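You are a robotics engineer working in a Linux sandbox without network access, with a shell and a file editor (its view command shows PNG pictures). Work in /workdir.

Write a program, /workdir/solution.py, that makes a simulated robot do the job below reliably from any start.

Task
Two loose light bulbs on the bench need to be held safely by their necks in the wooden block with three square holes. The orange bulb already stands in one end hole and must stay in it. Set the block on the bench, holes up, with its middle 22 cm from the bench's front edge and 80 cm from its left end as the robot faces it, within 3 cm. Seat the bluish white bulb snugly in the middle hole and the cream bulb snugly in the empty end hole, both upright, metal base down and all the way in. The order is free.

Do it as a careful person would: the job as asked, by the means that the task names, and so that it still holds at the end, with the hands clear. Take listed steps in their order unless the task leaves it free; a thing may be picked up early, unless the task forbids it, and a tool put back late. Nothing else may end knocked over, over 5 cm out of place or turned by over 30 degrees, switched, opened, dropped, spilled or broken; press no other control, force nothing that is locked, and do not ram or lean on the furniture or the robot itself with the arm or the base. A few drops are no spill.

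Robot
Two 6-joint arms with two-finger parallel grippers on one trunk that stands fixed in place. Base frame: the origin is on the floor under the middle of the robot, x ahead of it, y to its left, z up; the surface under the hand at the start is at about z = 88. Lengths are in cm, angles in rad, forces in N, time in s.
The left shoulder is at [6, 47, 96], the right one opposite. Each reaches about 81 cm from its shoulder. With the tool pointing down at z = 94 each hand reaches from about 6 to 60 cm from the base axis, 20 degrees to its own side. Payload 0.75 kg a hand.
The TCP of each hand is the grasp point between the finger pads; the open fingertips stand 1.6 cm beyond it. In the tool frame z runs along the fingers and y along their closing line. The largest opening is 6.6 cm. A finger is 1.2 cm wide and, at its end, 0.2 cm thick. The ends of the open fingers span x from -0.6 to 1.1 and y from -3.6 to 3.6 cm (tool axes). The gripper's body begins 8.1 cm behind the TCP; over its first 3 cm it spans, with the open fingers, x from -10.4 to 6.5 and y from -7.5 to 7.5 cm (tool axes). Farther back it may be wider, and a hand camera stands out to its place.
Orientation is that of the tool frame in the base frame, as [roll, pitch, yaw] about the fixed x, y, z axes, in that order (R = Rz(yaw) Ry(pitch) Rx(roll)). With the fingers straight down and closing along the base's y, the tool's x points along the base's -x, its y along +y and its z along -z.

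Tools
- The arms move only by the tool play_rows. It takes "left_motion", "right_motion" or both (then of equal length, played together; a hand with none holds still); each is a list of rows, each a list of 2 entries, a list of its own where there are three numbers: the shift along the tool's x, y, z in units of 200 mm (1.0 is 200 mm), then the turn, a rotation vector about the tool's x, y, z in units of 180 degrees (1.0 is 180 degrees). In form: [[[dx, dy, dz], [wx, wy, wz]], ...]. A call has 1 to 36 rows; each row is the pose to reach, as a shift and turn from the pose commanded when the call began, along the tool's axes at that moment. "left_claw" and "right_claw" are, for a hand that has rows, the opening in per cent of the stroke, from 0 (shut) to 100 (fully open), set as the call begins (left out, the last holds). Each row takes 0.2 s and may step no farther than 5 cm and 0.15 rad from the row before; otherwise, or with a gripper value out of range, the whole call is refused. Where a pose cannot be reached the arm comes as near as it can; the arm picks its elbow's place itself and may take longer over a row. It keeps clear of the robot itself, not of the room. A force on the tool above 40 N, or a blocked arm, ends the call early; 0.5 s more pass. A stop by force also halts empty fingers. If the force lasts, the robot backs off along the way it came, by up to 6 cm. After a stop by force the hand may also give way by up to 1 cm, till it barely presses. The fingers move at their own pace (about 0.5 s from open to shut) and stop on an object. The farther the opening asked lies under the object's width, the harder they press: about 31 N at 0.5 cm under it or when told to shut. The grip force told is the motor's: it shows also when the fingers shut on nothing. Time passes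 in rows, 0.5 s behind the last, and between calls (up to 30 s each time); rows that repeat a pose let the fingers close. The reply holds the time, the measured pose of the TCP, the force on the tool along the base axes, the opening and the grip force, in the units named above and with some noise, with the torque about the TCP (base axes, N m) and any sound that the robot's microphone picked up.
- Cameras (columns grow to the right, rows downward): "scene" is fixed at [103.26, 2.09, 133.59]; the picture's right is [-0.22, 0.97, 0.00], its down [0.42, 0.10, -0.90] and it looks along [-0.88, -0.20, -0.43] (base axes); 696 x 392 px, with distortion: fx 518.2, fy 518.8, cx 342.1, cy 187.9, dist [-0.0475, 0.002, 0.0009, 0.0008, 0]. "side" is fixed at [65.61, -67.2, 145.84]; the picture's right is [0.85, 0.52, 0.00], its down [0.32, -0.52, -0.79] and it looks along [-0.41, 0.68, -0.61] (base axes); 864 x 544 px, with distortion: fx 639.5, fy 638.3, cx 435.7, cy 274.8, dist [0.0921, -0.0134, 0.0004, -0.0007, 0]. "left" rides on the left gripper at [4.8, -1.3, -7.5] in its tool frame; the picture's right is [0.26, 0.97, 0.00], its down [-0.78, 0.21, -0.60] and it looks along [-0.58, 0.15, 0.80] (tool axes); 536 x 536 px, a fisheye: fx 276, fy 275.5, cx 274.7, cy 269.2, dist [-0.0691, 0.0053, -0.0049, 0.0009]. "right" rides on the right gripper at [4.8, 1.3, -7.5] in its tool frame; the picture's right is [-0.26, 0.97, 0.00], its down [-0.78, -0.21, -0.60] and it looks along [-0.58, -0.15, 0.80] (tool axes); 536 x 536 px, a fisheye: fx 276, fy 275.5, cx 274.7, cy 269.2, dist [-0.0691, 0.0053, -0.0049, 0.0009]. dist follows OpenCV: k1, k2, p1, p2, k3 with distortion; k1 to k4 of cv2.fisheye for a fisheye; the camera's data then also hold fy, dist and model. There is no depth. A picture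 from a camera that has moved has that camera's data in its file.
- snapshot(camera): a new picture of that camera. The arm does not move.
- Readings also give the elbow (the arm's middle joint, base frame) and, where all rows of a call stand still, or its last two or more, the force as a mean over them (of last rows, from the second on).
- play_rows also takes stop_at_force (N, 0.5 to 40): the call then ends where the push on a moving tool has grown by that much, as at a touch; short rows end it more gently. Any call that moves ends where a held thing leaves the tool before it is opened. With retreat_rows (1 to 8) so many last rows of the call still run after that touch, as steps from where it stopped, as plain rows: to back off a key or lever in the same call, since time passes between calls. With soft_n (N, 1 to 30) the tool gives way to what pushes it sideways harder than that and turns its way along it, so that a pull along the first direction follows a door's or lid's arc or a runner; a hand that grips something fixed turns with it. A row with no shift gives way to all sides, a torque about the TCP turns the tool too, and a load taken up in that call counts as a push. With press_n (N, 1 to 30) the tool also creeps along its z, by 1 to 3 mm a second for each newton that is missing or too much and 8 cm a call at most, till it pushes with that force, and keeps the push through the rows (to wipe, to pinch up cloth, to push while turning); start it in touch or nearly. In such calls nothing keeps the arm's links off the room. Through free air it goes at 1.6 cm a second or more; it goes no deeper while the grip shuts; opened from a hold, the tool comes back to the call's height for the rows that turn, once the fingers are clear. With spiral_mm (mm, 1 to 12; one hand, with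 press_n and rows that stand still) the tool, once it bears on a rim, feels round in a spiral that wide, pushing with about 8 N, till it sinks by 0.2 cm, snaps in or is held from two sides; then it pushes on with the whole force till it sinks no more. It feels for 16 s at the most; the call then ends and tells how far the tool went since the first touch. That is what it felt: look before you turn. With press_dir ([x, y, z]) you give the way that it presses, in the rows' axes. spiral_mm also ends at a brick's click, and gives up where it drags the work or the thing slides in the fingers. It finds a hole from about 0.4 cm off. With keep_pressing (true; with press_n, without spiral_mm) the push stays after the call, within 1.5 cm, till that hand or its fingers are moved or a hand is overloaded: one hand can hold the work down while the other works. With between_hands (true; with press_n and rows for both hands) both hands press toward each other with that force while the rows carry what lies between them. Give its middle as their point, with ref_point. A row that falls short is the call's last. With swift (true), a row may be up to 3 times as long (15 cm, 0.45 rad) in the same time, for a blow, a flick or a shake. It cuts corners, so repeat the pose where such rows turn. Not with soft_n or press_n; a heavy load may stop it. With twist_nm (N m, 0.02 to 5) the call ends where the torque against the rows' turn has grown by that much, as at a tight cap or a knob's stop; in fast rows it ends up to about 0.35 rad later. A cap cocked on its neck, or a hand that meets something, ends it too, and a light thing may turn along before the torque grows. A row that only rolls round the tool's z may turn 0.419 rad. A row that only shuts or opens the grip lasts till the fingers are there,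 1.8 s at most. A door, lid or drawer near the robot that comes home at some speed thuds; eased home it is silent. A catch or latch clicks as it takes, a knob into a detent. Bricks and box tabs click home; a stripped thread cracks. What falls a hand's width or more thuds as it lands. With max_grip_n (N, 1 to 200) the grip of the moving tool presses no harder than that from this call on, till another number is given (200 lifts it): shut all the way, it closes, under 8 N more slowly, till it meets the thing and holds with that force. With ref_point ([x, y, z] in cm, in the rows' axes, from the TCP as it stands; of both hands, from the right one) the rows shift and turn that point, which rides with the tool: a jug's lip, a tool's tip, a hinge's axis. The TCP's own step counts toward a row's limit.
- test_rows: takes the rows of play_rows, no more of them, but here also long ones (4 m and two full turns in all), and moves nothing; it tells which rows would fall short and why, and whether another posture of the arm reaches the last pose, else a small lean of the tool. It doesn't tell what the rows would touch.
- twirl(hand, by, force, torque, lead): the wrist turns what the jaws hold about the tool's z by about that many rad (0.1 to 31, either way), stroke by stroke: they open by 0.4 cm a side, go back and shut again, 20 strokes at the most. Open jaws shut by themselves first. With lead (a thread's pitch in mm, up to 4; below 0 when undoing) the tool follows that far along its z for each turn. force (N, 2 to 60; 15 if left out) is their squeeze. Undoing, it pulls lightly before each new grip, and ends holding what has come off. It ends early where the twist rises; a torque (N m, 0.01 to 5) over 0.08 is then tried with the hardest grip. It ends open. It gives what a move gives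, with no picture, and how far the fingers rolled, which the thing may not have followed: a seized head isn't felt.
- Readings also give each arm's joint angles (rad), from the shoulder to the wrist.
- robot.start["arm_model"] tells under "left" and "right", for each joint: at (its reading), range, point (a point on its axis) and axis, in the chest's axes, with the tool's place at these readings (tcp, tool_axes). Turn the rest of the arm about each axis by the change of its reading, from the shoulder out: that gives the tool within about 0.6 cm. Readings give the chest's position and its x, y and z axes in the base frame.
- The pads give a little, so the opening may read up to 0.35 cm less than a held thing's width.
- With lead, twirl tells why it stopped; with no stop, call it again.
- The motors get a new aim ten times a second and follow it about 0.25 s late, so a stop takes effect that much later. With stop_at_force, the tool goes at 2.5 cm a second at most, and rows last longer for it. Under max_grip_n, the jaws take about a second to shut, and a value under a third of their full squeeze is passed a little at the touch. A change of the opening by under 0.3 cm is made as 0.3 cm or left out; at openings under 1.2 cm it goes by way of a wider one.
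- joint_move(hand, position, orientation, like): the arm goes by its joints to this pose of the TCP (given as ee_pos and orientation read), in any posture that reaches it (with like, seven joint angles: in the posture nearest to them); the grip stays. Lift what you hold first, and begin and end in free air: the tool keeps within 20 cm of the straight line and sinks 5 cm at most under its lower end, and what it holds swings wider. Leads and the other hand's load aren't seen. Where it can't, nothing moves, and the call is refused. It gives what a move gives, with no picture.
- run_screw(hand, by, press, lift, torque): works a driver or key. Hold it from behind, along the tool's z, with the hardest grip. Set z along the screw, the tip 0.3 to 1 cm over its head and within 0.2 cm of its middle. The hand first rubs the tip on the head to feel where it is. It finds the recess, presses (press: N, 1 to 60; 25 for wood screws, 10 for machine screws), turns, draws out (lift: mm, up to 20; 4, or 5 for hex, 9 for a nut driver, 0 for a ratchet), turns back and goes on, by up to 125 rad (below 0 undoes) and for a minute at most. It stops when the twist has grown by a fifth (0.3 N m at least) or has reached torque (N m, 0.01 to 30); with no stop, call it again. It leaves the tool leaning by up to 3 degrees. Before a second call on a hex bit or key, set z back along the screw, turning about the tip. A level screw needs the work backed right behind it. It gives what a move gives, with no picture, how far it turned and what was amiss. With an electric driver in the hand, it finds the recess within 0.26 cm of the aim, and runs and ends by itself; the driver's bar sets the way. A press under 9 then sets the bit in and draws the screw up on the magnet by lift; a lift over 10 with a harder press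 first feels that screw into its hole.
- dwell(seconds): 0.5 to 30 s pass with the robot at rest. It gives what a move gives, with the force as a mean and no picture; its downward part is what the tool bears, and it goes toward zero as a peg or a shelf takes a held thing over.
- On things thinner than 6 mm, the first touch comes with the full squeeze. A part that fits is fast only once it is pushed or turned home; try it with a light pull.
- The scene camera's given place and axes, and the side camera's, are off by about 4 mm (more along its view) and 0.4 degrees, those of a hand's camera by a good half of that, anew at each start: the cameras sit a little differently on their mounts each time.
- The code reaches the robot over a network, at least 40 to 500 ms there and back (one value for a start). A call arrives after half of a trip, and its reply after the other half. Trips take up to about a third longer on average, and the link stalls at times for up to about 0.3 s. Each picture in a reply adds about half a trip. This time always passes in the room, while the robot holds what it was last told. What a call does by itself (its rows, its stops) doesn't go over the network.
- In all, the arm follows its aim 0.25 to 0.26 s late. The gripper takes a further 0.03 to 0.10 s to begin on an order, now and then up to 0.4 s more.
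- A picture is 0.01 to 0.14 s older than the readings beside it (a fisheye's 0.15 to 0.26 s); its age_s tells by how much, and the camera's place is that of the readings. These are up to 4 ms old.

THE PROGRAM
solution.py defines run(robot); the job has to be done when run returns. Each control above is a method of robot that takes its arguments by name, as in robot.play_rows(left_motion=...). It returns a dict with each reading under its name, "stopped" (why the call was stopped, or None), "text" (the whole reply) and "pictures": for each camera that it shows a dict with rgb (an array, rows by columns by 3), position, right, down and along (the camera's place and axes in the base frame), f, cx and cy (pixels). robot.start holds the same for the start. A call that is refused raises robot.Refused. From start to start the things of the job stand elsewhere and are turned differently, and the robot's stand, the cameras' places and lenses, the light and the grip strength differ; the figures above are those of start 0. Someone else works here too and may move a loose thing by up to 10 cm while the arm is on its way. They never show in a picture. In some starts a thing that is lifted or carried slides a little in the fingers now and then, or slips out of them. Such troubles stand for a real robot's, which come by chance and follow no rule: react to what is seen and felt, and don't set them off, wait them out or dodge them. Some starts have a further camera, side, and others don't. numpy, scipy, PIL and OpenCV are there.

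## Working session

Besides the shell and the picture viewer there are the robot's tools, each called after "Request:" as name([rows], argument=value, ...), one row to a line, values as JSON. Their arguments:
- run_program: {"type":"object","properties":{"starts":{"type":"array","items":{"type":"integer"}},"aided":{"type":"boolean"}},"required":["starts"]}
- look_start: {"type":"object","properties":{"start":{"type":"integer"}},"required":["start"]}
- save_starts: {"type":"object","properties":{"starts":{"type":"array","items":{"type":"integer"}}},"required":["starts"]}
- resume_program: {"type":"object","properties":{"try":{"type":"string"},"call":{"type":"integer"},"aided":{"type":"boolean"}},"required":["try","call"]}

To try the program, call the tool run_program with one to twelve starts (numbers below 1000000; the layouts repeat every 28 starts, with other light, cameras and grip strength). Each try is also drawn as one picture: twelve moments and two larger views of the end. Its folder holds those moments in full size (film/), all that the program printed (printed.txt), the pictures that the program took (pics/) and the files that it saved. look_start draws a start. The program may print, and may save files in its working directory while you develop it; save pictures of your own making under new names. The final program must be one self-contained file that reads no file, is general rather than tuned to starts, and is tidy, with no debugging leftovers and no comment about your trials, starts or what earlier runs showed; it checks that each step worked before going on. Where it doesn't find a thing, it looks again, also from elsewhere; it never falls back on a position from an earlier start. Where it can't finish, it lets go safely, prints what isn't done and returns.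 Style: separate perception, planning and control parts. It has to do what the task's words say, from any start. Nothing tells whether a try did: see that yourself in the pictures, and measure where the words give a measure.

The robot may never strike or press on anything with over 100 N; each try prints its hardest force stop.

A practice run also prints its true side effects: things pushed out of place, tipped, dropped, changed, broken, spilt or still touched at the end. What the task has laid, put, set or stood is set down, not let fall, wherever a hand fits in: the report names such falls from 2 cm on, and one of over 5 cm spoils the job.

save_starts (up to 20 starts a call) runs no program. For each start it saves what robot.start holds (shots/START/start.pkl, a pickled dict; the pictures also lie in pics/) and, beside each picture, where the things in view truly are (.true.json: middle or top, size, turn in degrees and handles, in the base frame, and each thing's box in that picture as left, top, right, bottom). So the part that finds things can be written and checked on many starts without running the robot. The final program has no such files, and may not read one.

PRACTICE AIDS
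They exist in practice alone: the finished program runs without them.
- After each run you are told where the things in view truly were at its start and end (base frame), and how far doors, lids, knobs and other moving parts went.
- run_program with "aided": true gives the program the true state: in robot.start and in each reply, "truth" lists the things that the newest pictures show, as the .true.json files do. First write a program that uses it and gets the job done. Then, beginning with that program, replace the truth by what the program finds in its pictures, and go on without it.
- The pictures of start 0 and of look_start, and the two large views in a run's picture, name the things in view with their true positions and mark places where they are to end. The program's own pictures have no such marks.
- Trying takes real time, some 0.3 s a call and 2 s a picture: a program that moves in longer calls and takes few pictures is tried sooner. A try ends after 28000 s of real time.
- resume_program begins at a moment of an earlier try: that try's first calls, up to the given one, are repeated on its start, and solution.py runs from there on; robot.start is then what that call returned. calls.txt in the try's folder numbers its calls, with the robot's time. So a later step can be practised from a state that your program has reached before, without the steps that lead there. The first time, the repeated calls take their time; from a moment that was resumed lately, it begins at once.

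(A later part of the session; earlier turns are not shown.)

```bash
cd /workdir && ls && wc -l parts/*.py && cat build.sh
```

```text
build.sh
calib0.py
common.py
ctl.py
ctl2.py
ctl3.py
ctl4.py
dbg1.py
dev.py
explib.py
fake.py
gap.py
geo1.py
geo2.py
geo3.py
hand_err.py
hand_err2.py
mont.py
parts
parts_v1
parts_v2
pics
reg.py
replay.py
runs
shots
show.py
solution.py
start0
summ.py
survey.py
t1.py
t10.py
t11.py
t12.py
t13.py
t14.py
t15.py
t16.py
t17.py
t18.py
t19.py
t2.py
t3.py
t4.py
t5.py
t6.py
t7.py
t8.py
t9.py
tile.py
tmp
   322 parts/a_geometry.py
   389 parts/b_vision.py
   172 parts/c_detect.py
   305 parts/d_world.py
   368 parts/e_plan.py
    97 parts/f_control.py
   359 parts/g_job.py
    93 parts/zz_debug.py
  2105 total
#!/bin/sh
cd /workdir
if [ "$1" = final ]; then cat parts/[a-z]_*.py > solution.py; else cat parts/[a-z]_*.py parts/zz_debug.py > solution.py; fi
python3 -c "import ast;ast.parse(open('/workdir/solution.py').read())" && wc -l solution.py
```

```bash
cd /workdir && cat parts/e_plan.py
```

```text
# ======================================================================================
# Planning: what an arm reaches and what a hand touches
# ======================================================================================

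EASY_REACH, WORKING_REACH, FULL_REACH = 49.0, 58.5, 59.8
WRIST_PITCH_RANGE, FOREARM_ROLL_LIMIT, WRIST_ROLL_LIMIT = (0.22, 2.16), 2.4, 2.98
HAND_BODY = np.array([  # rail, camera, bracket and wrist: low and high corner, one side of y
    [[-3.2, 0, -10.5], [3.2, 7.7, -7.5]], [[3.0, 0, -9.5], [6.5, 2.6, -6.8]],
    [[-10.8, 0, -15.0], [-3.0, 2.8, -7.5]], [[-3.5, 0, -23.0], [3.5, 4.0, -10.5]]])


def limit_cost(*margins):
    """0 while all margins are over 1, rising steeply under that, and infinite from 0 down."""
    margin = np.min(margins, axis=0)
    return np.where(margin > 0, 4 * np.clip(1 - margin, 0, 1) ** 2, np.inf)


def strain(arm, tools, reach=WORKING_REACH):
    """0 for an easy pose, more for a stretched or twisted arm, infinite beyond its limits."""
    wrists = arm.wrists(tools)
    forearm_roll, pitch, wrist_roll = np.abs(np.moveaxis(arm.postures(tools)[..., 3:], -1, 0))
    return ((np.maximum(norm(wrists) - EASY_REACH, 0) / 7) ** 2 + 2 * np.maximum(0.6 - pitch, 0)
            + 0.1 * forearm_roll ** 2 + 0.03 * wrist_roll ** 2
            + limit_cost((reach - norm(wrists)) / 3, (norm(wrists[..., :2]) - 12) / 3,
                         (pitch - WRIST_PITCH_RANGE[0]) / 0.2, (WRIST_PITCH_RANGE[1] - pitch) / 0.15,
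                         (FOREARM_ROLL_LIMIT - forearm_roll) / 0.4, (WRIST_ROLL_LIMIT - wrist_roll) / 0.2))


def can_follow(arm, tools):
    """Whether the arm can go along these close poses without a joint flipping over."""
    reach = max(FULL_REACH, norm(arm.wrists(tools[0])) + 0.3)
    smooth = np.all(np.abs(np.diff(arm.postures(tools)[:, 3:], axis=0)) < 0.7)
    return smooth and np.all(np.isfinite(strain(arm, tools, reach))[3:])


@cache
def hand_boxes(opening):
    cuts = [1.9, 0.6, -0.8, -2.2, -3.6, -5.2, -7.5]
    slices = []
    for front, rear in zip(cuts, cuts[1:]):
        depth = min(1.6 - (front + rear) / 2, 7.0)
        slices.append([[-0.6 - 0.2 * depth, opening / 2, rear], [0.9 + 0.3 * depth, opening / 2 + 0.35 + 0.33 * depth, front]])
    return np.concatenate([slices, HAND_BODY])


def hand_height(tools, opening=FULL_OPENING):
    """How far the hand's lowest point is over the bench."""
    up = tools.R[..., 2, :].copy()
    up[..., 1] = -np.abs(up[..., 1])
    return tools.p[..., 2] - BENCH_Z + (hand_boxes(opening) * up[..., None, None, :]).min(-2).sum(-1).min(-1)


def hand_gap(tools, balls, opening=FULL_OPENING):
    """The least distance between the hand and the balls."""
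    centres = tools.local(balls[:, :3])[..., None, :]
    centres[..., 1] = np.abs(centres[..., 1])
    low, high = hand_boxes(opening).swapaxes(0, 1)
    outside = np.maximum(np.maximum(low - centres, centres - high), 0)
    return (np.sqrt(np.einsum("...i,...i", outside, outside).min(-1)) - balls[:, 3]).min(-1, initial=np.inf)


def ball_gap(moving, balls):
    """The least distance between each set of moving balls and the other balls."""
    distances = norm(moving[..., None, :3] - balls[:, :3]) - moving[..., 3:] - balls[:, 3]
    return distances.min((-1, -2), initial=np.inf)


def bulb_height(bulbs):
    """How far a bulb's lowest point is over the bench."""
    balls = bulb_balls(bulbs)
    return (balls[..., 2] - balls[..., 3]).min(-1) - BENCH_Z


def tightness(gap):
    return 0.6 * np.maximum(2 - gap, 0) ** 2 + limit_cost((gap + 0.1) / 0.5)


def awkwardness(arm, sweeps, balls):
    """The cost of each row of tool poses: how strained the arm is and how near the hand comes to things."""
    cost = strain(arm, sweeps).max(-1) + limit_cost(hand_height(sweeps).min(-1) / 0.5)
    possible = np.isfinite(cost)
    cost[possible] += tightness(hand_gap(sweeps[possible], balls).min(-1))
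    return cost


# ======================================================================================
# Planning: routes
# ======================================================================================

CLEAR_HEIGHT = PLATE + PROFILE[-1, 0] + 2.5
CARRY_HEIGHT, SAFE_FALL = 1.5, 5.0
SIGHT_IN_TOOL = unit([-0.25, 0, 1])


def route_gap(tools, things, in_hand):
    """How near the hand, and the bulb in it, come to the things and the bench at each pose."""
    balls = balls_of(things)
    gap = np.minimum(hand_gap(tools, balls), hand_height(tools) + 1.5)
    if in_hand is None:
        return gap
    bulbs = tools @ in_hand
    return np.min([gap, ball_gap(bulb_balls(bulbs), balls) + 0.7, bulb_height(bulbs) + 1.5], 0)


def route_choices(arm, start, end, in_hand):
    """Ways between two poses, the lowest first: an empty hand goes over everything, a bulb needn't."""
    def at_least(tools, height):
        lowest = hand_height(tools)
        if in_hand is not None:
            lowest = np.minimum(lowest, bulb_height(tools @ in_hand))
        return tools.shifted(np.maximum(height - lowest, 0)[..., None] * UP)

    if in_hand is None and norm(end.p - start.p) < 8:
        yield [start, end]
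    low = [] if in_hand is None else [CARRY_HEIGHT, BLOCK_HEIGHT + CARRY_HEIGHT]
    for height in low + [CLEAR_HEIGHT + extra for extra in (0, 4, 8, 13)]:
        a, b = at_least(start, height), at_least(end, height)
        middles = [along_path([a, b], 6, 0.3), arm.tools(np.linspace(arm.postures(a), arm.postures(b), 9))]
        for distance, azimuth in itertools.product((5, 9, 14) if height in low else (), np.arange(0, 360, 30) * DEG):
            aside = distance * level(azimuth)
            for corners in ([Pose([*b.p[:2], a.p[2]] + aside, b.R), b.shifted(aside)], [(a + (b - a) / 2).shifted(aside)]):
                middles.append([a, *corners, b])
        for middle in middles:
            yield [start, *at_least(along_path(middle, 20, 0.3), height), end]


def plan_route(arm, start, end, things, in_hand=None):
    """The cost and the waypoints of the way that best combines being short, low and clear of the things."""
    ample = min(2.5, route_gap(stacked([start, end]), things, in_hand).min())
    least = min(ample - 0.3, 0.3)
    best_cost, best = np.inf, None
    for waypoints in route_choices(arm, start, end, in_hand):
        tools = along_path(waypoints, 1.5, 0.12)
        cost = 0.02 * (norm(np.diff(tools.p, axis=0)).sum() - norm(end.p - start.p))
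        if in_hand is not None:
            heights = bulb_height(tools @ in_hand)
            cost += 0.04 * np.mean(heights) + 0.4 * max(heights.max() - SAFE_FALL, 0)
        if cost < best_cost and can_follow(arm, tools):
            gap = route_gap(tools, things, in_hand).min()
            cost += np.inf if gap < least else max(ample - gap, 0) ** 2 / max(gap, 0.3)
            if cost < best_cost:
                best_cost, best = cost, waypoints
        if best_cost < 0.35:
            break
    return best_cost, best


def in_legs(waypoints, length=13.0):
    """A path cut into legs, between which there is time for a look."""
    poses = along_path(waypoints, 1.0, 0.1)
    return [list(poses[leg]) for leg in np.array_split(np.arange(1, len(poses)), int(len(poses) / length) + 1)]


def hovering(tool):
    """The pose raised till the hand is over all things."""
    return tool.shifted(np.maximum(CLEAR_HEIGHT - hand_height(tool), 0)[..., None] * UP)


def parking_pose(arm):
    heading = -np.sign(arm.shoulder[1]) * 10 * DEG
    return Pose(arm.shoulder + 28 * level(heading) + 16 * UP, pointing(heading, 15 * DEG))


def look_pose(arm, point, distance, tilt):
    """A pose over all things from which the hand's camera sees a point just beyond the fingertips,
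    from this distance or more; None if there is none."""
    tilts = tilt + np.array([0, 10, -10, 20, 30]) * DEG
    tools = Pose(point, pointing(azimuth_of(point - arm.shoulder), tilts)) @ Pose(-CAMERA_IN_TOOL)
    sight = tools.R @ SIGHT_IN_TOOL
    distances = np.maximum(distance, (hand_height(tools) - CLEAR_HEIGHT) / sight[:, 2])
    tools = tools.shifted(-distances[:, None] * sight)
    cost = strain(arm, tools) + np.abs(tilts - tilt)
    return tools[np.argmin(cost)] if np.isfinite(cost.min()) else None


# ======================================================================================
# Planning: the steps of the job
# ======================================================================================

GOAL_FROM_FRONT, GOAL_FROM_LEFT, GOAL_TOLERANCE = 22.0, 80.0, 1.3
GLOBE_IN_TOOL = np.array([0.2, 0.0, -0.2])
BULB_TILTS = np.array([45, 35, 55, 62]) * DEG
LYING_TILTS = np.array([-43, -33, -23, -14, 0, 15, 30, 45]) * DEG
BLOCK_TILTS = np.array([35, 44, 51]) * DEG
HEADINGS = Pose(np.zeros(3), turn(np.outer(np.arange(0, 360, 6) * DEG, UP)))
BACK_OFF = 7.0
SEAT_COST, STAND_COST, LAY_COST, DRAG_COST = 2.0, 3.2, 4.5, 2.0
MOST_STATES = 150


@dataclass
class Step:
    """Take a thing with the tool at one pose and bring it by way of a path to the last pose in it."""
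    cost: float
    hand: str = None
    name: str = None
    take: Pose = None
    path: list = None


def goal_of(front, corner):
    """The block's place, with x pointing away from the bench's front edge."""
    leftward = unit(corner.p - front.p)
    inward = np.cross(leftward, UP)
    return on_bench(*(corner.p + GOAL_FROM_FRONT * inward - GOAL_FROM_LEFT * leftward)[:2], azimuth_of(inward))


def undone(things, goal):
    """The names of the things that are not yet where they belong."""
    return ([name for name in HOLE_OF if not is_seated(things, name)]
            + ["block"] * int(norm(things["block"].p - goal.p) > GOAL_TOLERANCE))


def hold_costs(arm, tools, others):
    """The cost of taking or leaving a bulb with the tool at each of these poses."""
    backed = tools.backed(BACK_OFF)
    sweeps = stacked([tools, tools.backed(BACK_OFF / 2), backed, backed.shifted(4 * UP), tools.shifted(3.5 * UP)])
    sweeps = Pose(sweeps.p.swapaxes(0, 1), sweeps.R.swapaxes(0, 1))
    return awkwardness(arm, sweeps, balls_of(others)) + 4 * np.abs(tools.R[:, 2, 1])


def bulb_holds(bulb):
    """Sets of tool poses that grip the globe; all poses of a set give the same grip."""
    if bulb.lean < 45 * DEG:
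        orientations = [(bulb @ HEADINGS).R @ pointing(0, tilt) for tilt in BULB_TILTS]
    else:
        rolls = turn(np.outer(np.array([0, 12, -12, 24, -24]) * DEG, bulb.z))
        orientations = [rolls @ pointing(azimuth_of(bulb.z) + twist * DEG, tilt)
                        for twist in (0, 20, -20, 180, 160, -160) for tilt in LYING_TILTS]
    return [Pose(bulb.p, R) @ Pose(-GLOBE_IN_TOOL) for R in orientations]


def block_holds():
    """The tool's poses in the block's frame that grip a collar from outside."""
    return stacked([Pose([x, 0, BLOCK_HEIGHT] - 1.2 * level(azimuth), pointing(azimuth, tilt))
                    for x in HOLE_OF.values() for azimuth in np.arange(4) * np.pi / 2 for tilt in BLOCK_TILTS])


class Planner:
    """Searches for the cheapest series of steps that seats the bulbs and brings the block to the goal.
    Where reach or room is short, it takes the block or a bulb to some other place first. A step is
    worked out in drafts of rising cost, and only as long as it may still be the best."""

    def __init__(self, arms, goal, steps_taken):
        self.arms, self.goal = arms, goal
        self.detour_cost = 0.4 * max(steps_taken - 4, 0)
        self.block_holds = block_holds()

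    def plan(self, start, grip=None, only_put_aside=False):
        """The steps, beginning with any grip that a hand has; None if there are none."""
        order, queue, visited = itertools.count(), [], set()
        lying = [name for name in HOLE_OF if start[name].lean > 45 * DEG]

        def consider(steps, things, drafts, remaining):
            estimate = sum(step.cost for step in steps) + remaining
            if np.isfinite(estimate):
                heapq.heappush(queue, (estimate, next(order), steps, things, drafts, remaining))

        def expand(steps, things, choices):
            for after, alternatives in choices:
                remaining = 2.5 * len(undone(after, self.goal)) + 4 * sum(after[name] is start[name] for name in lying)
                for drafts in alternatives:
                    consider([*steps, next(drafts)], after, drafts, remaining)

        expand([], start, self._choices(start, grip, may_seat=not only_put_aside))
        while queue and len(visited) < MOST_STATES:
            _, _, steps, things, drafts, remaining = heapq.heappop(queue)
            key = np.round([[*pose.p, *10 * pose.z, 10 * pose.R[0, 0] * (name == "block")]
                            for name, pose in things.items()]).astype(int).tobytes()
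            if key in visited:
                continue
            if draft := next(drafts, None):
                consider([*steps[:-1], draft], things, drafts, remaining)
            elif only_put_aside or not undone(things, self.goal):
                return steps
            else:
                visited.add(key)
                expand(steps, things, self._choices(things))
        return None

    def _choices(self, things, grip=None, may_seat=True):
        """For each next move: the things after it, and the drafts of each way to make it."""
        for name in [grip.name] if grip else [name for name in HOLE_OF if not is_seated(things, name)]:
            others = without(things, name)
            grips = [(0, grip, None)] if grip else list(self._grips(things[name], name, others))
            places = [(SEAT_COST, seated_bulb(things["block"], name))] * may_seat
            for cost, place in places + list(self._spare_places(things[name], others)):
                cost += 0.005 * norm(place.p - things[name].p)
                after = {**things, name: place}
                yield after, [self._carry(cost + take_cost, way, take, things[name], after)
                              for take_cost, way, take in grips if shows_base(way.in_hand) or not is_seated(after, name)]
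        for block in () if grip else self._block_places(things["block"]):
            yield with_block_at(things, block), [self._drag(things, block)]

    def _grips(self, bulb, name, others):
        """The ways to take a bulb, each as its cost, the grip and the tool's pose."""
        for (hand, arm), tools in itertools.product(self.arms.items(), bulb_holds(bulb)):
            costs = hold_costs(arm, tools, others)
            take = tools[np.argmin(costs)]
            in_hand = take.inverse() @ bulb
            if np.isfinite(costs.min()):
                yield costs.min() + 0.6 * norm(in_hand.z - pointing(0, BULB_TILTS[0])[2]), Grip(hand, name, in_hand), take

    def _spare_places(self, bulb, others):
        """Free places to stand a bulb, and to lay one that doesn't stand so that it is easy to take."""
        spots = [standing_bulb(self.goal.p[0] + x, y) for x, y in itertools.product((-12, -6, 0), range(-36, 37, 8))]
        balls = balls_of(others)
        yield from ((STAND_COST + self.detour_cost, spot) for spot in spots if ball_gap(bulb_balls(spot), balls) > 3)
        for arm in self.arms.values() if bulb.lean > 45 * DEG else ():
            lying = [lying_bulb(*spot.p[:2], azimuth_of(spot.p - arm.shoulder) + side * 70 * DEG)
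                     for spot in sorted(spots, key=lambda spot: abs(norm(spot.p - arm.shoulder) - 38)) for side in (1, -1)]
            free = (place for place in lying if ball_gap(bulb_balls(place), balls) > 5)
            yield from ((LAY_COST + self.detour_cost, place) for place in itertools.islice(free, 6))

    def _carry(self, cost, grip, take, bulb, after):
        yield Step(cost)
        arm, others = self.arms[grip.hand], without(after, grip.name)
        tools = after[grip.name] @ HEADINGS @ grip.in_hand.inverse()
        costs = hold_costs(arm, tools, others)
        leave = tools[np.argmin(costs)]
        yield Step(cost + costs.min())
        lift = (BLOCK_HEIGHT - PLATE) * is_seated(after, grip.name) + CARRY_HEIGHT
        route_cost, _ = plan_route(arm, bulb @ grip.in_hand.inverse(), leave.shifted(lift * UP), others, grip.in_hand)
        yield Step(cost + costs.min() + route_cost, grip.hand, grip.name, take, [leave @ grip.in_hand])

    def _block_places(self, block):
        lengthwise = self.goal.yaw + np.pi / 2 * np.sign(wrapped(block.yaw - self.goal.yaw))
        places = [(*self.goal.p[:2], lengthwise + twist * DEG) for twist in (0, -15, 15)]
        places += [(self.goal.p[0] + x, y, lengthwise + twist * DEG)
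                   for x, y, twist in itertools.product((-10, -4), range(-15, 20, 8), (0, -20))]
        return [on_bench(*place) for place in places if norm(place[:2] - block.p[:2]) > GOAL_TOLERANCE]

    def _block_paths(self, start, end):
        """Paths that first draw the block out from the other things at the back of the bench."""
        clear_x = self.goal.p[0] + 2
        for x in sorted({min(start.p[0], clear_x), end.p[0], self.goal.p[0] - 8}, reverse=True):
            drawn = start.shifted([x - start.p[0], 0, 0])
            yield [start, drawn, end]
            if abs(x - end.p[0]) > 2:
                yield [start, drawn, end.shifted([x - end.p[0], 0, 0]), end]

    def _drag(self, things, end):
        start = things["block"]
        base_cost = DRAG_COST + 1.5 * abs(np.cos(end.yaw - self.goal.yaw)) + self.detour_cost * (norm(end.p - self.goal.p) > 1)
        yield Step(base_cost + 0.015 * norm(end.p - start.p))
        riders = {name: start.inverse() @ pose for name, pose in things.items() if name == "block" or is_seated(things, name)}
        own, loose = balls_of(riders), balls_of(without(things, *riders))
        paths = []
        for path in self._block_paths(start, end):
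            blocks = along_path(path, 2.0, 0.12)
            travel = np.r_[0, np.cumsum(norm(np.diff(blocks.p, axis=0)))]
            gaps = np.minimum(ball_gap(placed_balls(blocks, own), loose), 10)
            gaps += max(2.2 - gaps[0], 0) * np.maximum(1 - travel / 6, 0)
            paths.append((base_cost + tightness(gaps.min() - 0.8) + 0.015 * travel[-1], path[1:], blocks))
        yield Step(min(cost for cost, _, _ in paths))
        steps = [Step(np.inf)]
        for hand, arm in self.arms.items():
            for hold in self.block_holds[np.isfinite(strain(arm, start @ self.block_holds) + strain(arm, end @ self.block_holds))]:
                entry = stacked([hold.backed(BACK_OFF * share) for share in (0, 0.5, 1)])
                gripped = (own[:, 2] < BLOCK_HEIGHT) & (np.abs(own[:, 0] - hold.p[0]) < 4)
                hold_cost = 0.5 * tightness(hand_gap(entry, own[~gripped]).min())
                for cost, path, blocks in paths:
                    if cost + hold_cost < min(step.cost for step in steps):
                        sweep = joined([start @ entry, blocks @ hold, end @ entry])[None]
                        steps.append(Step(cost + hold_cost + awkwardness(arm, sweep, loose)[0], hand, "block", start @ hold, path))
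        yield min(steps, key=lambda step: step.cost)
```

```bash
cd /workdir && cat parts/g_job.py parts/f_control.py
```

```text
# ======================================================================================
# The job
# ======================================================================================

MOST_ROUNDS, MOST_REPEATS = 45, 5
SEARCH_SPOTS = [("left", 42, 12), ("right", 42, -22), ("left", 42, -8), ("right", 46, -4),
                ("left", 36, 30), ("right", 36, -40), ("left", 55, 10), ("right", 56, -25)]


class Job:
    """Looks, plans, takes the plan's first step, and so on till nothing is left to do."""

    def __init__(self, robot):
        self.machine = Machine(robot)
        self.arms = self.machine.arms
        self.world = World(self.arms, self.machine.fixed_cameras)
        self.parked = set()
        self.planned_for = {}
        self.bench_measured = False
        self.steps_taken = 0

    @property
    def goal(self):
        return goal_of(**self.world.edges)

    # ---- moving and looking ----

    def tool(self, hand):
        return self.world.true_tool(hand, self.machine.tool(hand))

    def grip_of(self, hand):
        return self.world.grip if self.world.grip and self.world.grip.hand == hand else None

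    def by_nearness(self, point):
        return sorted(HANDS, key=lambda hand: (hand in self.parked, norm(self.arms[hand].shoulder - point)))

    def move(self, hand, waypoints, speed, corrections=1):
        self.parked.discard(hand)
        try:
            self.machine.follow(hand, [self.world.told_tool(hand, pose) for pose in waypoints], speed, corrections)
        finally:
            if self.grip_of(hand):
                self.world.carry(self.machine.tool(hand))

    def route(self, hand, end):
        grip = self.grip_of(hand)
        things = without(self.world.things, grip and grip.name)
        _, waypoints = plan_route(self.arms[hand], self.tool(hand), end, things, grip and grip.in_hand)
        if waypoints is None:
            raise Trouble("there is no free way for the arm")
        return waypoints[1:]

    def travel(self, hand, end):
        """Take the empty hand anywhere, with the other one out of its way."""
        self.park(*set(HANDS) - {hand})
        self.move(hand, self.route(hand, end), FAST)

    def park(self, *hands):
        for hand in hands:
            if hand not in self.parked:
                self.move(hand, self.route(hand, parking_pose(self.arms[hand])), FAST, corrections=0)
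                self.parked.add(hand)

    def look(self, camera):
        return self.world.update(self.machine.view(camera), camera)

    def look_from_afar(self):
        for camera in self.machine.fixed_cameras:
            if self.world.missing:
                self.look(camera)

    def go_to_look(self, hand, point, distance, tilt=25 * DEG):
        """Bring the hand's camera over a point; False if that is out of its reach."""
        pose = look_pose(self.arms[hand], np.asarray(point, float), distance, tilt)
        if pose is not None:
            self.travel(hand, pose)
        return pose is not None

    def watch(self, hand, *needed, slack=1.5):
        """Look with the hand, and make sure that the things are still where the plan has them."""
        seen = self.look(hand)
        if not seen >= set(needed):
            seen |= self.look(hand)
        held = self.world.grip and self.world.grip.name
        self.world.missing |= set(needed) - seen - {held}
        self.look_from_afar()
        unseen = self.world.missing | set(needed) - seen
        if unseen:
            raise Trouble(f"not seen where expected: {', '.join(sorted(unseen))}")
        for name, pose in without(self.planned_for, held).items():
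            now = self.world.things[name]
            if differs(now, pose, slack, 20 * DEG) or name == "block" and abs(wrapped(now.yaw - pose.yaw)) > 8 * DEG:
                raise Trouble(f"elsewhere than planned for: {name}")

    def close_in(self, hand, aim, needed, way, tolerance):
        """Move and look by turns, till the tool is in line with the pose that aim gives for the things
        as seen. Along the way that the tool goes next, it may be a little off."""
        for _ in range(4):
            self.move(hand, [aim()], SLOW, corrections=2)
            self.watch(hand, *needed)
            miss = aim() - self.tool(hand)
            off = max(norm(np.cross(miss[:3], way)), abs(miss[:3] @ way) / 3)
            if off < tolerance and norm(miss[3:]) < 3 * DEG:
                return
        if off > 2.5 * tolerance:
            raise Trouble("the hand doesn't get to its aim")

    # ---- finding the things and the goal ----

    def find_missing(self):
        """Look with the fixed cameras, then with the hands from place to place, till all is found."""
        self.look_from_afar()
        if self.world.missing and self.world.grip:
            self.put_aside()
        if self.world.missing:
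            self.park(*HANDS)
            self.look_from_afar()
        last_seen = [(self.by_nearness(pose.p)[0], *pose.p[:2])
                     for name, pose in self.world.things.items() if name in self.world.missing]
        for hand, x, y in last_seen + SEARCH_SPOTS:
            if self.world.missing and self.go_to_look(hand, [x, y, BENCH_Z + 4], 30):
                self.look(hand)
        if self.world.missing:
            raise Trouble(f"not found: {', '.join(sorted(self.world.missing))}")

    def sight_edge(self, name, near, distance):
        if not self.go_to_look("left", near, distance, 10 * DEG):
            return None, None
        view = self.machine.view("left")
        self.world.aim(view, "left")
        return view, find_bench_edge(view, name, near)

    def measure_edge(self, name, places):
        """Find an edge of the bench from high up at one of the places, and again from close by."""
        for x, y in places:
            view, far = self.sight_edge(name, np.array([x, y, BENCH_Z]), 38)
            if far is not None:
                self.world.add_edge(name, far)
                self.world.update(view, "left", [name])
                view, near = self.sight_edge(name, self.world.edges[name].p, 20)
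                if near is not None and norm(near.p - far.p) < 4 and name in self.world.update(view, "left", [name]):
                    return
        raise Trouble(f"the bench's {name} is not found")

    def measure_bench(self):
        """Check the left hand against the things that it can see, and measure the bench with it."""
        bulbs = [self.world.things[name].p for name in HOLE_OF]
        if self.go_to_look("left", min(bulbs, key=lambda p: norm(p - self.arms["left"].shoulder)), 22, 30 * DEG):
            self.look("left")
        self.measure_edge("front", [(30, 5), (30, 20), (36, 10)])
        self.measure_edge("corner", [(self.world.edges["front"].p[0], y) for y in (85, 70, 100)])
        self.bench_measured = True

    # ---- the steps ----

    def take(self, step):
        """Grip the step's thing, steering by the hand's camera."""
        hand, name = step.hand, step.name
        planned = self.world.things[name]

        def aim(distance):
            now = self.world.things[name]
            tool = now @ planned.inverse() @ step.take if name == "block" else step.take.shifted(now.p - planned.p)
            return tool.backed(distance)

        self.travel(hand, hovering(aim(BACK_OFF)))
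        self.watch(hand, name, slack=1.0)
        self.move(hand, [aim(BACK_OFF)], CARRY)
        self.watch(hand, name)
        self.close_in(hand, partial(aim, 3.8), [name], step.take.z, 0.22)
        self.move(hand, [aim(1.8)], SLOW)
        self.move(hand, [aim(0)], SLOW)
        self.machine.set_jaws(hand, 0, BLOCK_GRIP_N if name == "block" else BULB_GRIP_N)
        in_hand = self.tool(hand).inverse() @ self.world.things[name]
        self.world.grip = Grip(hand, name, in_hand if name == "block" else in_hand.shifted([0, -in_hand.p[1], 0]))
        if not self.holding():
            raise Trouble(f"the grip missed: {name}")

    def holding(self):
        least, most = GRIP_WIDTHS[self.world.grip.name]
        return least < self.machine.opening(self.world.grip.hand) < most

    def let_go(self):
        """Open the hand, draw it back, and see that the thing has stayed."""
        hand, name = self.world.grip.hand, self.world.grip.name
        self.steps_taken += 1
        self.world.release()
        self.world.missing.add(name)
        self.machine.set_jaws(hand, 100, BLOCK_GRIP_N)
        self.move(hand, [self.tool(hand).backed(BACK_OFF)], SLOW, corrections=0)
        self.look(hand)

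    def lift_bulb(self, step):
        self.take(step)
        self.watch(step.hand, step.name)
        self.move(step.hand, [self.tool(step.hand).shifted(CARRY_HEIGHT * UP)], SLOW)
        self.watch(step.hand, step.name)

    def put_bulb(self, step):
        """Carry the held bulb over its place, line it up, lower it till it stands, and let go."""
        hand, name, place = step.hand, step.name, step.path[-1]
        seat = is_seated({**self.world.things, name: place}, name)
        needed, depth = ([name, "block"], BLOCK_HEIGHT - PLATE) if seat else ([name], 0)
        planned_hold = self.world.grip.in_hand

        def target():
            return Pose(seated_bulb(self.world.things["block"], name).p, place.R) if seat else place

        def aim(height):
            if differs(self.world.grip.in_hand, planned_hold, 1.0, 8 * DEG):
                raise Trouble("the bulb has slid in the fingers")
            return target().shifted(height * UP) @ self.world.grip.in_hand.inverse()

        def foot_offset():
            return foot_of(self.world.things[name]) - foot_of(target())

        for leg in in_legs([self.tool(hand), *self.route(hand, aim(depth + CARRY_HEIGHT))]):
            self.move(hand, leg, CARRY)
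            self.watch(hand, name)
            aim(0)
        self.close_in(hand, partial(aim, depth + 0.9), needed, UP, 0.15 if seat else 0.4)
        if seat:
            for height in (depth + 0.2, depth - 0.8):
                self.move(hand, [aim(height)], SLOW)
            self.watch(hand, *needed)
            if foot_offset()[2] > depth - 0.3 or norm(foot_offset()[:2]) > 0.7:
                raise Trouble("the bulb's base didn't enter the hole")
        self.move(hand, [aim(0.5)], SLOW)
        for _ in range(3):
            self.move(hand, [aim(-0.15 if seat else -0.35)], SLOW, corrections=0)
            self.watch(hand, *needed)
            way_left = bulb_height(self.world.things[name]) - bulb_height(target())
            if way_left < 0.15:
                break
        if way_left > 0.6 or differs(self.world.things[name], target(), 1.5, 7 * DEG):
            raise Trouble("the bulb doesn't come to rest as it should")
        self.let_go()

    def put_aside(self):
        """Stand the held bulb on a free place of the bench."""
        steps = Planner(self.arms, self.goal, 0).plan(self.world.things, self.world.grip, only_put_aside=True)
        if not steps:
            raise Trouble("there is no place for the bulb")
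        missing, self.world.missing, self.planned_for = self.world.missing, set(), {}
        try:
            self.put_bulb(steps[0])
        finally:
            self.world.missing |= missing

    def drag_block(self, step):
        """Slide the block along the bench by one of its collars."""
        self.take(step)
        hand, hold = step.hand, self.world.grip.in_hand.inverse()
        self.planned_for = {name: pose for name, pose in self.world.things.items()
                            if name != "block" and not is_seated(self.world.things, name)}
        for leg in in_legs([self.world.things["block"], *step.path]):
            self.move(hand, [block @ hold for block in leg], 1.5 * SLOW)
            self.watch(hand)
            if not self.holding():
                raise Trouble("the block slipped out")
        miss = step.path[-1].p - self.world.things["block"].p
        if 0.3 < norm(miss) < 3:
            self.move(hand, [self.tool(hand).shifted(miss)], SLOW)
        self.let_go()

    def recover(self):
        """After trouble: draw a bulb that is still held out of the block, and an empty hand back."""
        grip = self.world.grip
        if grip and (grip.name == "block" or not self.holding()):
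            self.let_go()
        elif grip:
            foot = self.world.things["block"].local(foot_of(self.world.things[grip.name]))
            if abs(foot[0]) < BLOCK_LENGTH / 2 and abs(foot[1]) < BLOCK_WIDTH / 2 and foot[2] < BLOCK_HEIGHT + 0.8:
                self.move(grip.hand, [self.tool(grip.hand).shifted((BLOCK_HEIGHT + 1.3 - foot[2]) * UP)], SLOW)
        else:
            for hand in HANDS:
                if hand_gap(self.tool(hand), balls_of(self.world.things)) < 1.0:
                    self.move(hand, [self.tool(hand).backed(BACK_OFF / 2)], SLOW, corrections=0)

    # ---- the whole ----

    def check_result(self):
        """Look the block over from close by, clear the hands, and look once more."""
        block = self.world.things["block"].p
        unseen = set(THINGS)
        for hand in self.by_nearness(block):
            if unseen and self.go_to_look(hand, block + 4 * UP, 28, 30 * DEG):
                unseen -= self.look(hand)
        self.park(*HANDS)
        for camera in self.machine.fixed_cameras:
            unseen -= self.look(camera)
        self.world.missing |= unseen
        return not self.world.missing and not undone(self.world.things, self.goal)

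    def next_round(self):
        """Do the next thing that is due; True once all is done."""
        self.find_missing()
        if not self.bench_measured:
            self.measure_bench()
            return False
        grip = self.world.grip
        if not grip and not undone(self.world.things, self.goal):
            return self.check_result()
        self.planned_for = dict(self.world.things)
        steps = Planner(self.arms, self.goal, self.steps_taken).plan(self.world.things, grip)
        if not steps:
            self.world.missing |= set(undone(self.world.things, self.goal)) - {grip and grip.name}
            raise Trouble("there is no way to reach the things")
        if grip:
            self.put_bulb(steps[0])
        elif steps[0].name == "block":
            self.drag_block(steps[0])
        else:
            self.lift_bulb(steps[0])
        if not self.world.grip:
            self.look(self.machine.fixed_cameras[0])
        return False

    def give_up(self):
        """Set down what is held, clear the hands, and tell what isn't done."""
        with suppress(Trouble):
            if self.world.grip:
                self.put_aside()
        with suppress(Trouble):
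            if self.world.grip:
                hand, height = self.world.grip.hand, bulb_height(self.world.things[self.world.grip.name])
                self.move(hand, [self.tool(hand).shifted(-min(height, hand_height(self.tool(hand))) * UP)], SLOW)
        with suppress(Trouble):
            if self.world.grip:
                self.let_go()
        with suppress(Trouble):
            self.park(*HANDS)
        known = self.bench_measured and not self.world.missing
        left = undone(self.world.things, self.goal) if known else THINGS
        print(f"Not done, or not seen to be done: {', '.join(left) or 'the last check'}.")

    def run(self):
        for camera in self.machine.fixed_cameras:
            self.world.update(self.machine.view(camera, self.machine.robot.start), camera)
        troubles = Counter()
        for _ in range(MOST_ROUNDS):
            try:
                if self.next_round():
                    print("Done: the bulbs are seated and the block is at its place.")
                    return
            except Trouble as trouble:
                print(f"Planning anew: {trouble}.")
                troubles[str(trouble)] += 1
                with suppress(Trouble):
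                    self.recover()
                if max(troubles.values()) > MOST_REPEATS:
                    break
        self.give_up()


def run(robot):
    Job(robot).run()


# ======================================================================================
# Control
# ======================================================================================

FAST, CARRY, SLOW = 2.6, 1.6, 0.7  # cm a row
ROWS_PER_CALL, MOST_ROWS = 22, 36
DEAD_BANDS = np.array([0.002, 0, 0.009, 0, 0, 0])
SHOULDER_BAND_PER_CM = 0.0007
MOST_LEAD = 0.08
BULB_GRIP_N, BLOCK_GRIP_N = 15, 25
GRIP_WIDTHS = {"block": (5.5, 6.35), **dict.fromkeys(HOLE_OF, (4.9, 6.0))}


class Trouble(Exception):
    """A step can't go on as planned."""


class Servo:
    """An arm's commands. A soft joint trails its command, so the command keeps its lead, and jumps
    over the friction's dead band wherever the joint is to turn back."""

    def __init__(self, arm, tool):
        self.arm = arm
        self.restart(tool)

    def restart(self, tool):
        self.commanded, self.rising = tool, np.full(6, 0.5)

    def rows(self, tool, poses):
        """The rows that take the tool through the poses, and end with a row at rest."""
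        poses = joined([tool[None], poses])
        postures = self.arm.postures(poses)
        rising = [self.rising]
        for step in wrapped(np.diff(postures, axis=0)):
            rising.append(np.where(np.abs(step) > 0.001, step > 0, rising[-1]))
        bands = DEAD_BANDS + np.outer(norm(self.arm.wrists(poses)[:, :2]), SHOULDER_BAND_PER_CM * np.eye(6)[1])
        lead = np.clip(wrapped(self.arm.postures(self.commanded) - postures[0]), -MOST_LEAD, MOST_LEAD)
        commands = self.arm.tools(postures + lead + rising * bands - rising[0] * bands[0])
        commands = along_path([self.commanded, *commands[1:], commands[-1]], 4.5, 0.14)[1:MOST_ROWS + 1]
        steps = self.commanded.inverse() @ commands
        self.commanded, self.rising = commands[-1], rising[-1]
        return np.stack([steps.p / 20, rotvec(steps.R) / np.pi], 1).tolist()


class Machine:
    """The robot's calls, in terms of the tool's poses as the motors read them."""

    def __init__(self, robot):
        self.robot = robot
        self.readings = start = dict(robot.start)
        chest = Pose(start["chest position"], np.transpose(start["chest axes"]))
        self.arms = {hand: Arm(start["arm_model"][hand], chest) for hand in HANDS}
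        self.servos = {hand: Servo(arm, self.tool(hand)) for hand, arm in self.arms.items()}
        self.fixed_cameras = [camera for camera in start["pictures"] if camera not in HANDS]
        self.mount_errors = {hand: mount_error_of(start["pictures"][hand], self.tool(hand)) for hand in HANDS}

    def tool(self, hand):
        orientation = Rotation.from_euler("xyz", self.readings[f"{hand}_orientation"])
        return Pose(self.readings[f"{hand}_ee_pos"], orientation.as_matrix())

    def opening(self, hand):
        return self.readings[f"{hand}_opening"]

    def view(self, camera, reply=None):
        picture = (reply or self.robot.snapshot(camera=camera))["pictures"][camera]
        if camera in HANDS:
            return View(picture, self.tool(camera), self.opening(camera), self.mount_errors[camera])
        return View(picture)

    def play(self, hand, poses, **options):
        rows = self.servos[hand].rows(self.tool(hand), poses)
        try:
            self.readings.update(self.robot.play_rows(**{f"{hand}_motion": rows}, **options))
            stopped = self.readings["stopped"]
        except self.robot.Refused as refusal:
            stopped = str(refusal)
        if stopped:
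            self.servos[hand].restart(self.tool(hand))
            raise Trouble(f"a move was stopped ({stopped})")

    def follow(self, hand, waypoints, speed, corrections=1):
        """Move through the waypoints. The soft joints rest a little off, which corrections make up for."""
        poses = along_path([self.tool(hand), *waypoints], speed, 0.05 + 0.025 * speed)[1:]
        opening = self.opening(hand)
        for part in np.array_split(np.arange(len(poses)), 1 + len(poses) // ROWS_PER_CALL):
            self.play(hand, poses[part])
            if self.opening(hand) < opening - 1:
                raise Trouble("the held thing slipped out")
        for _ in range(corrections):
            miss = waypoints[-1] - self.tool(hand)
            if norm(miss[:3]) > 0.1 or norm(miss[3:]) > 0.8 * DEG:
                self.follow(hand, waypoints[-1:], speed, 0)

    def set_jaws(self, hand, percent, force):
        self.play(hand, stacked([self.tool(hand)] * 5), max_grip_n=force, **{f"{hand}_claw": percent})
```

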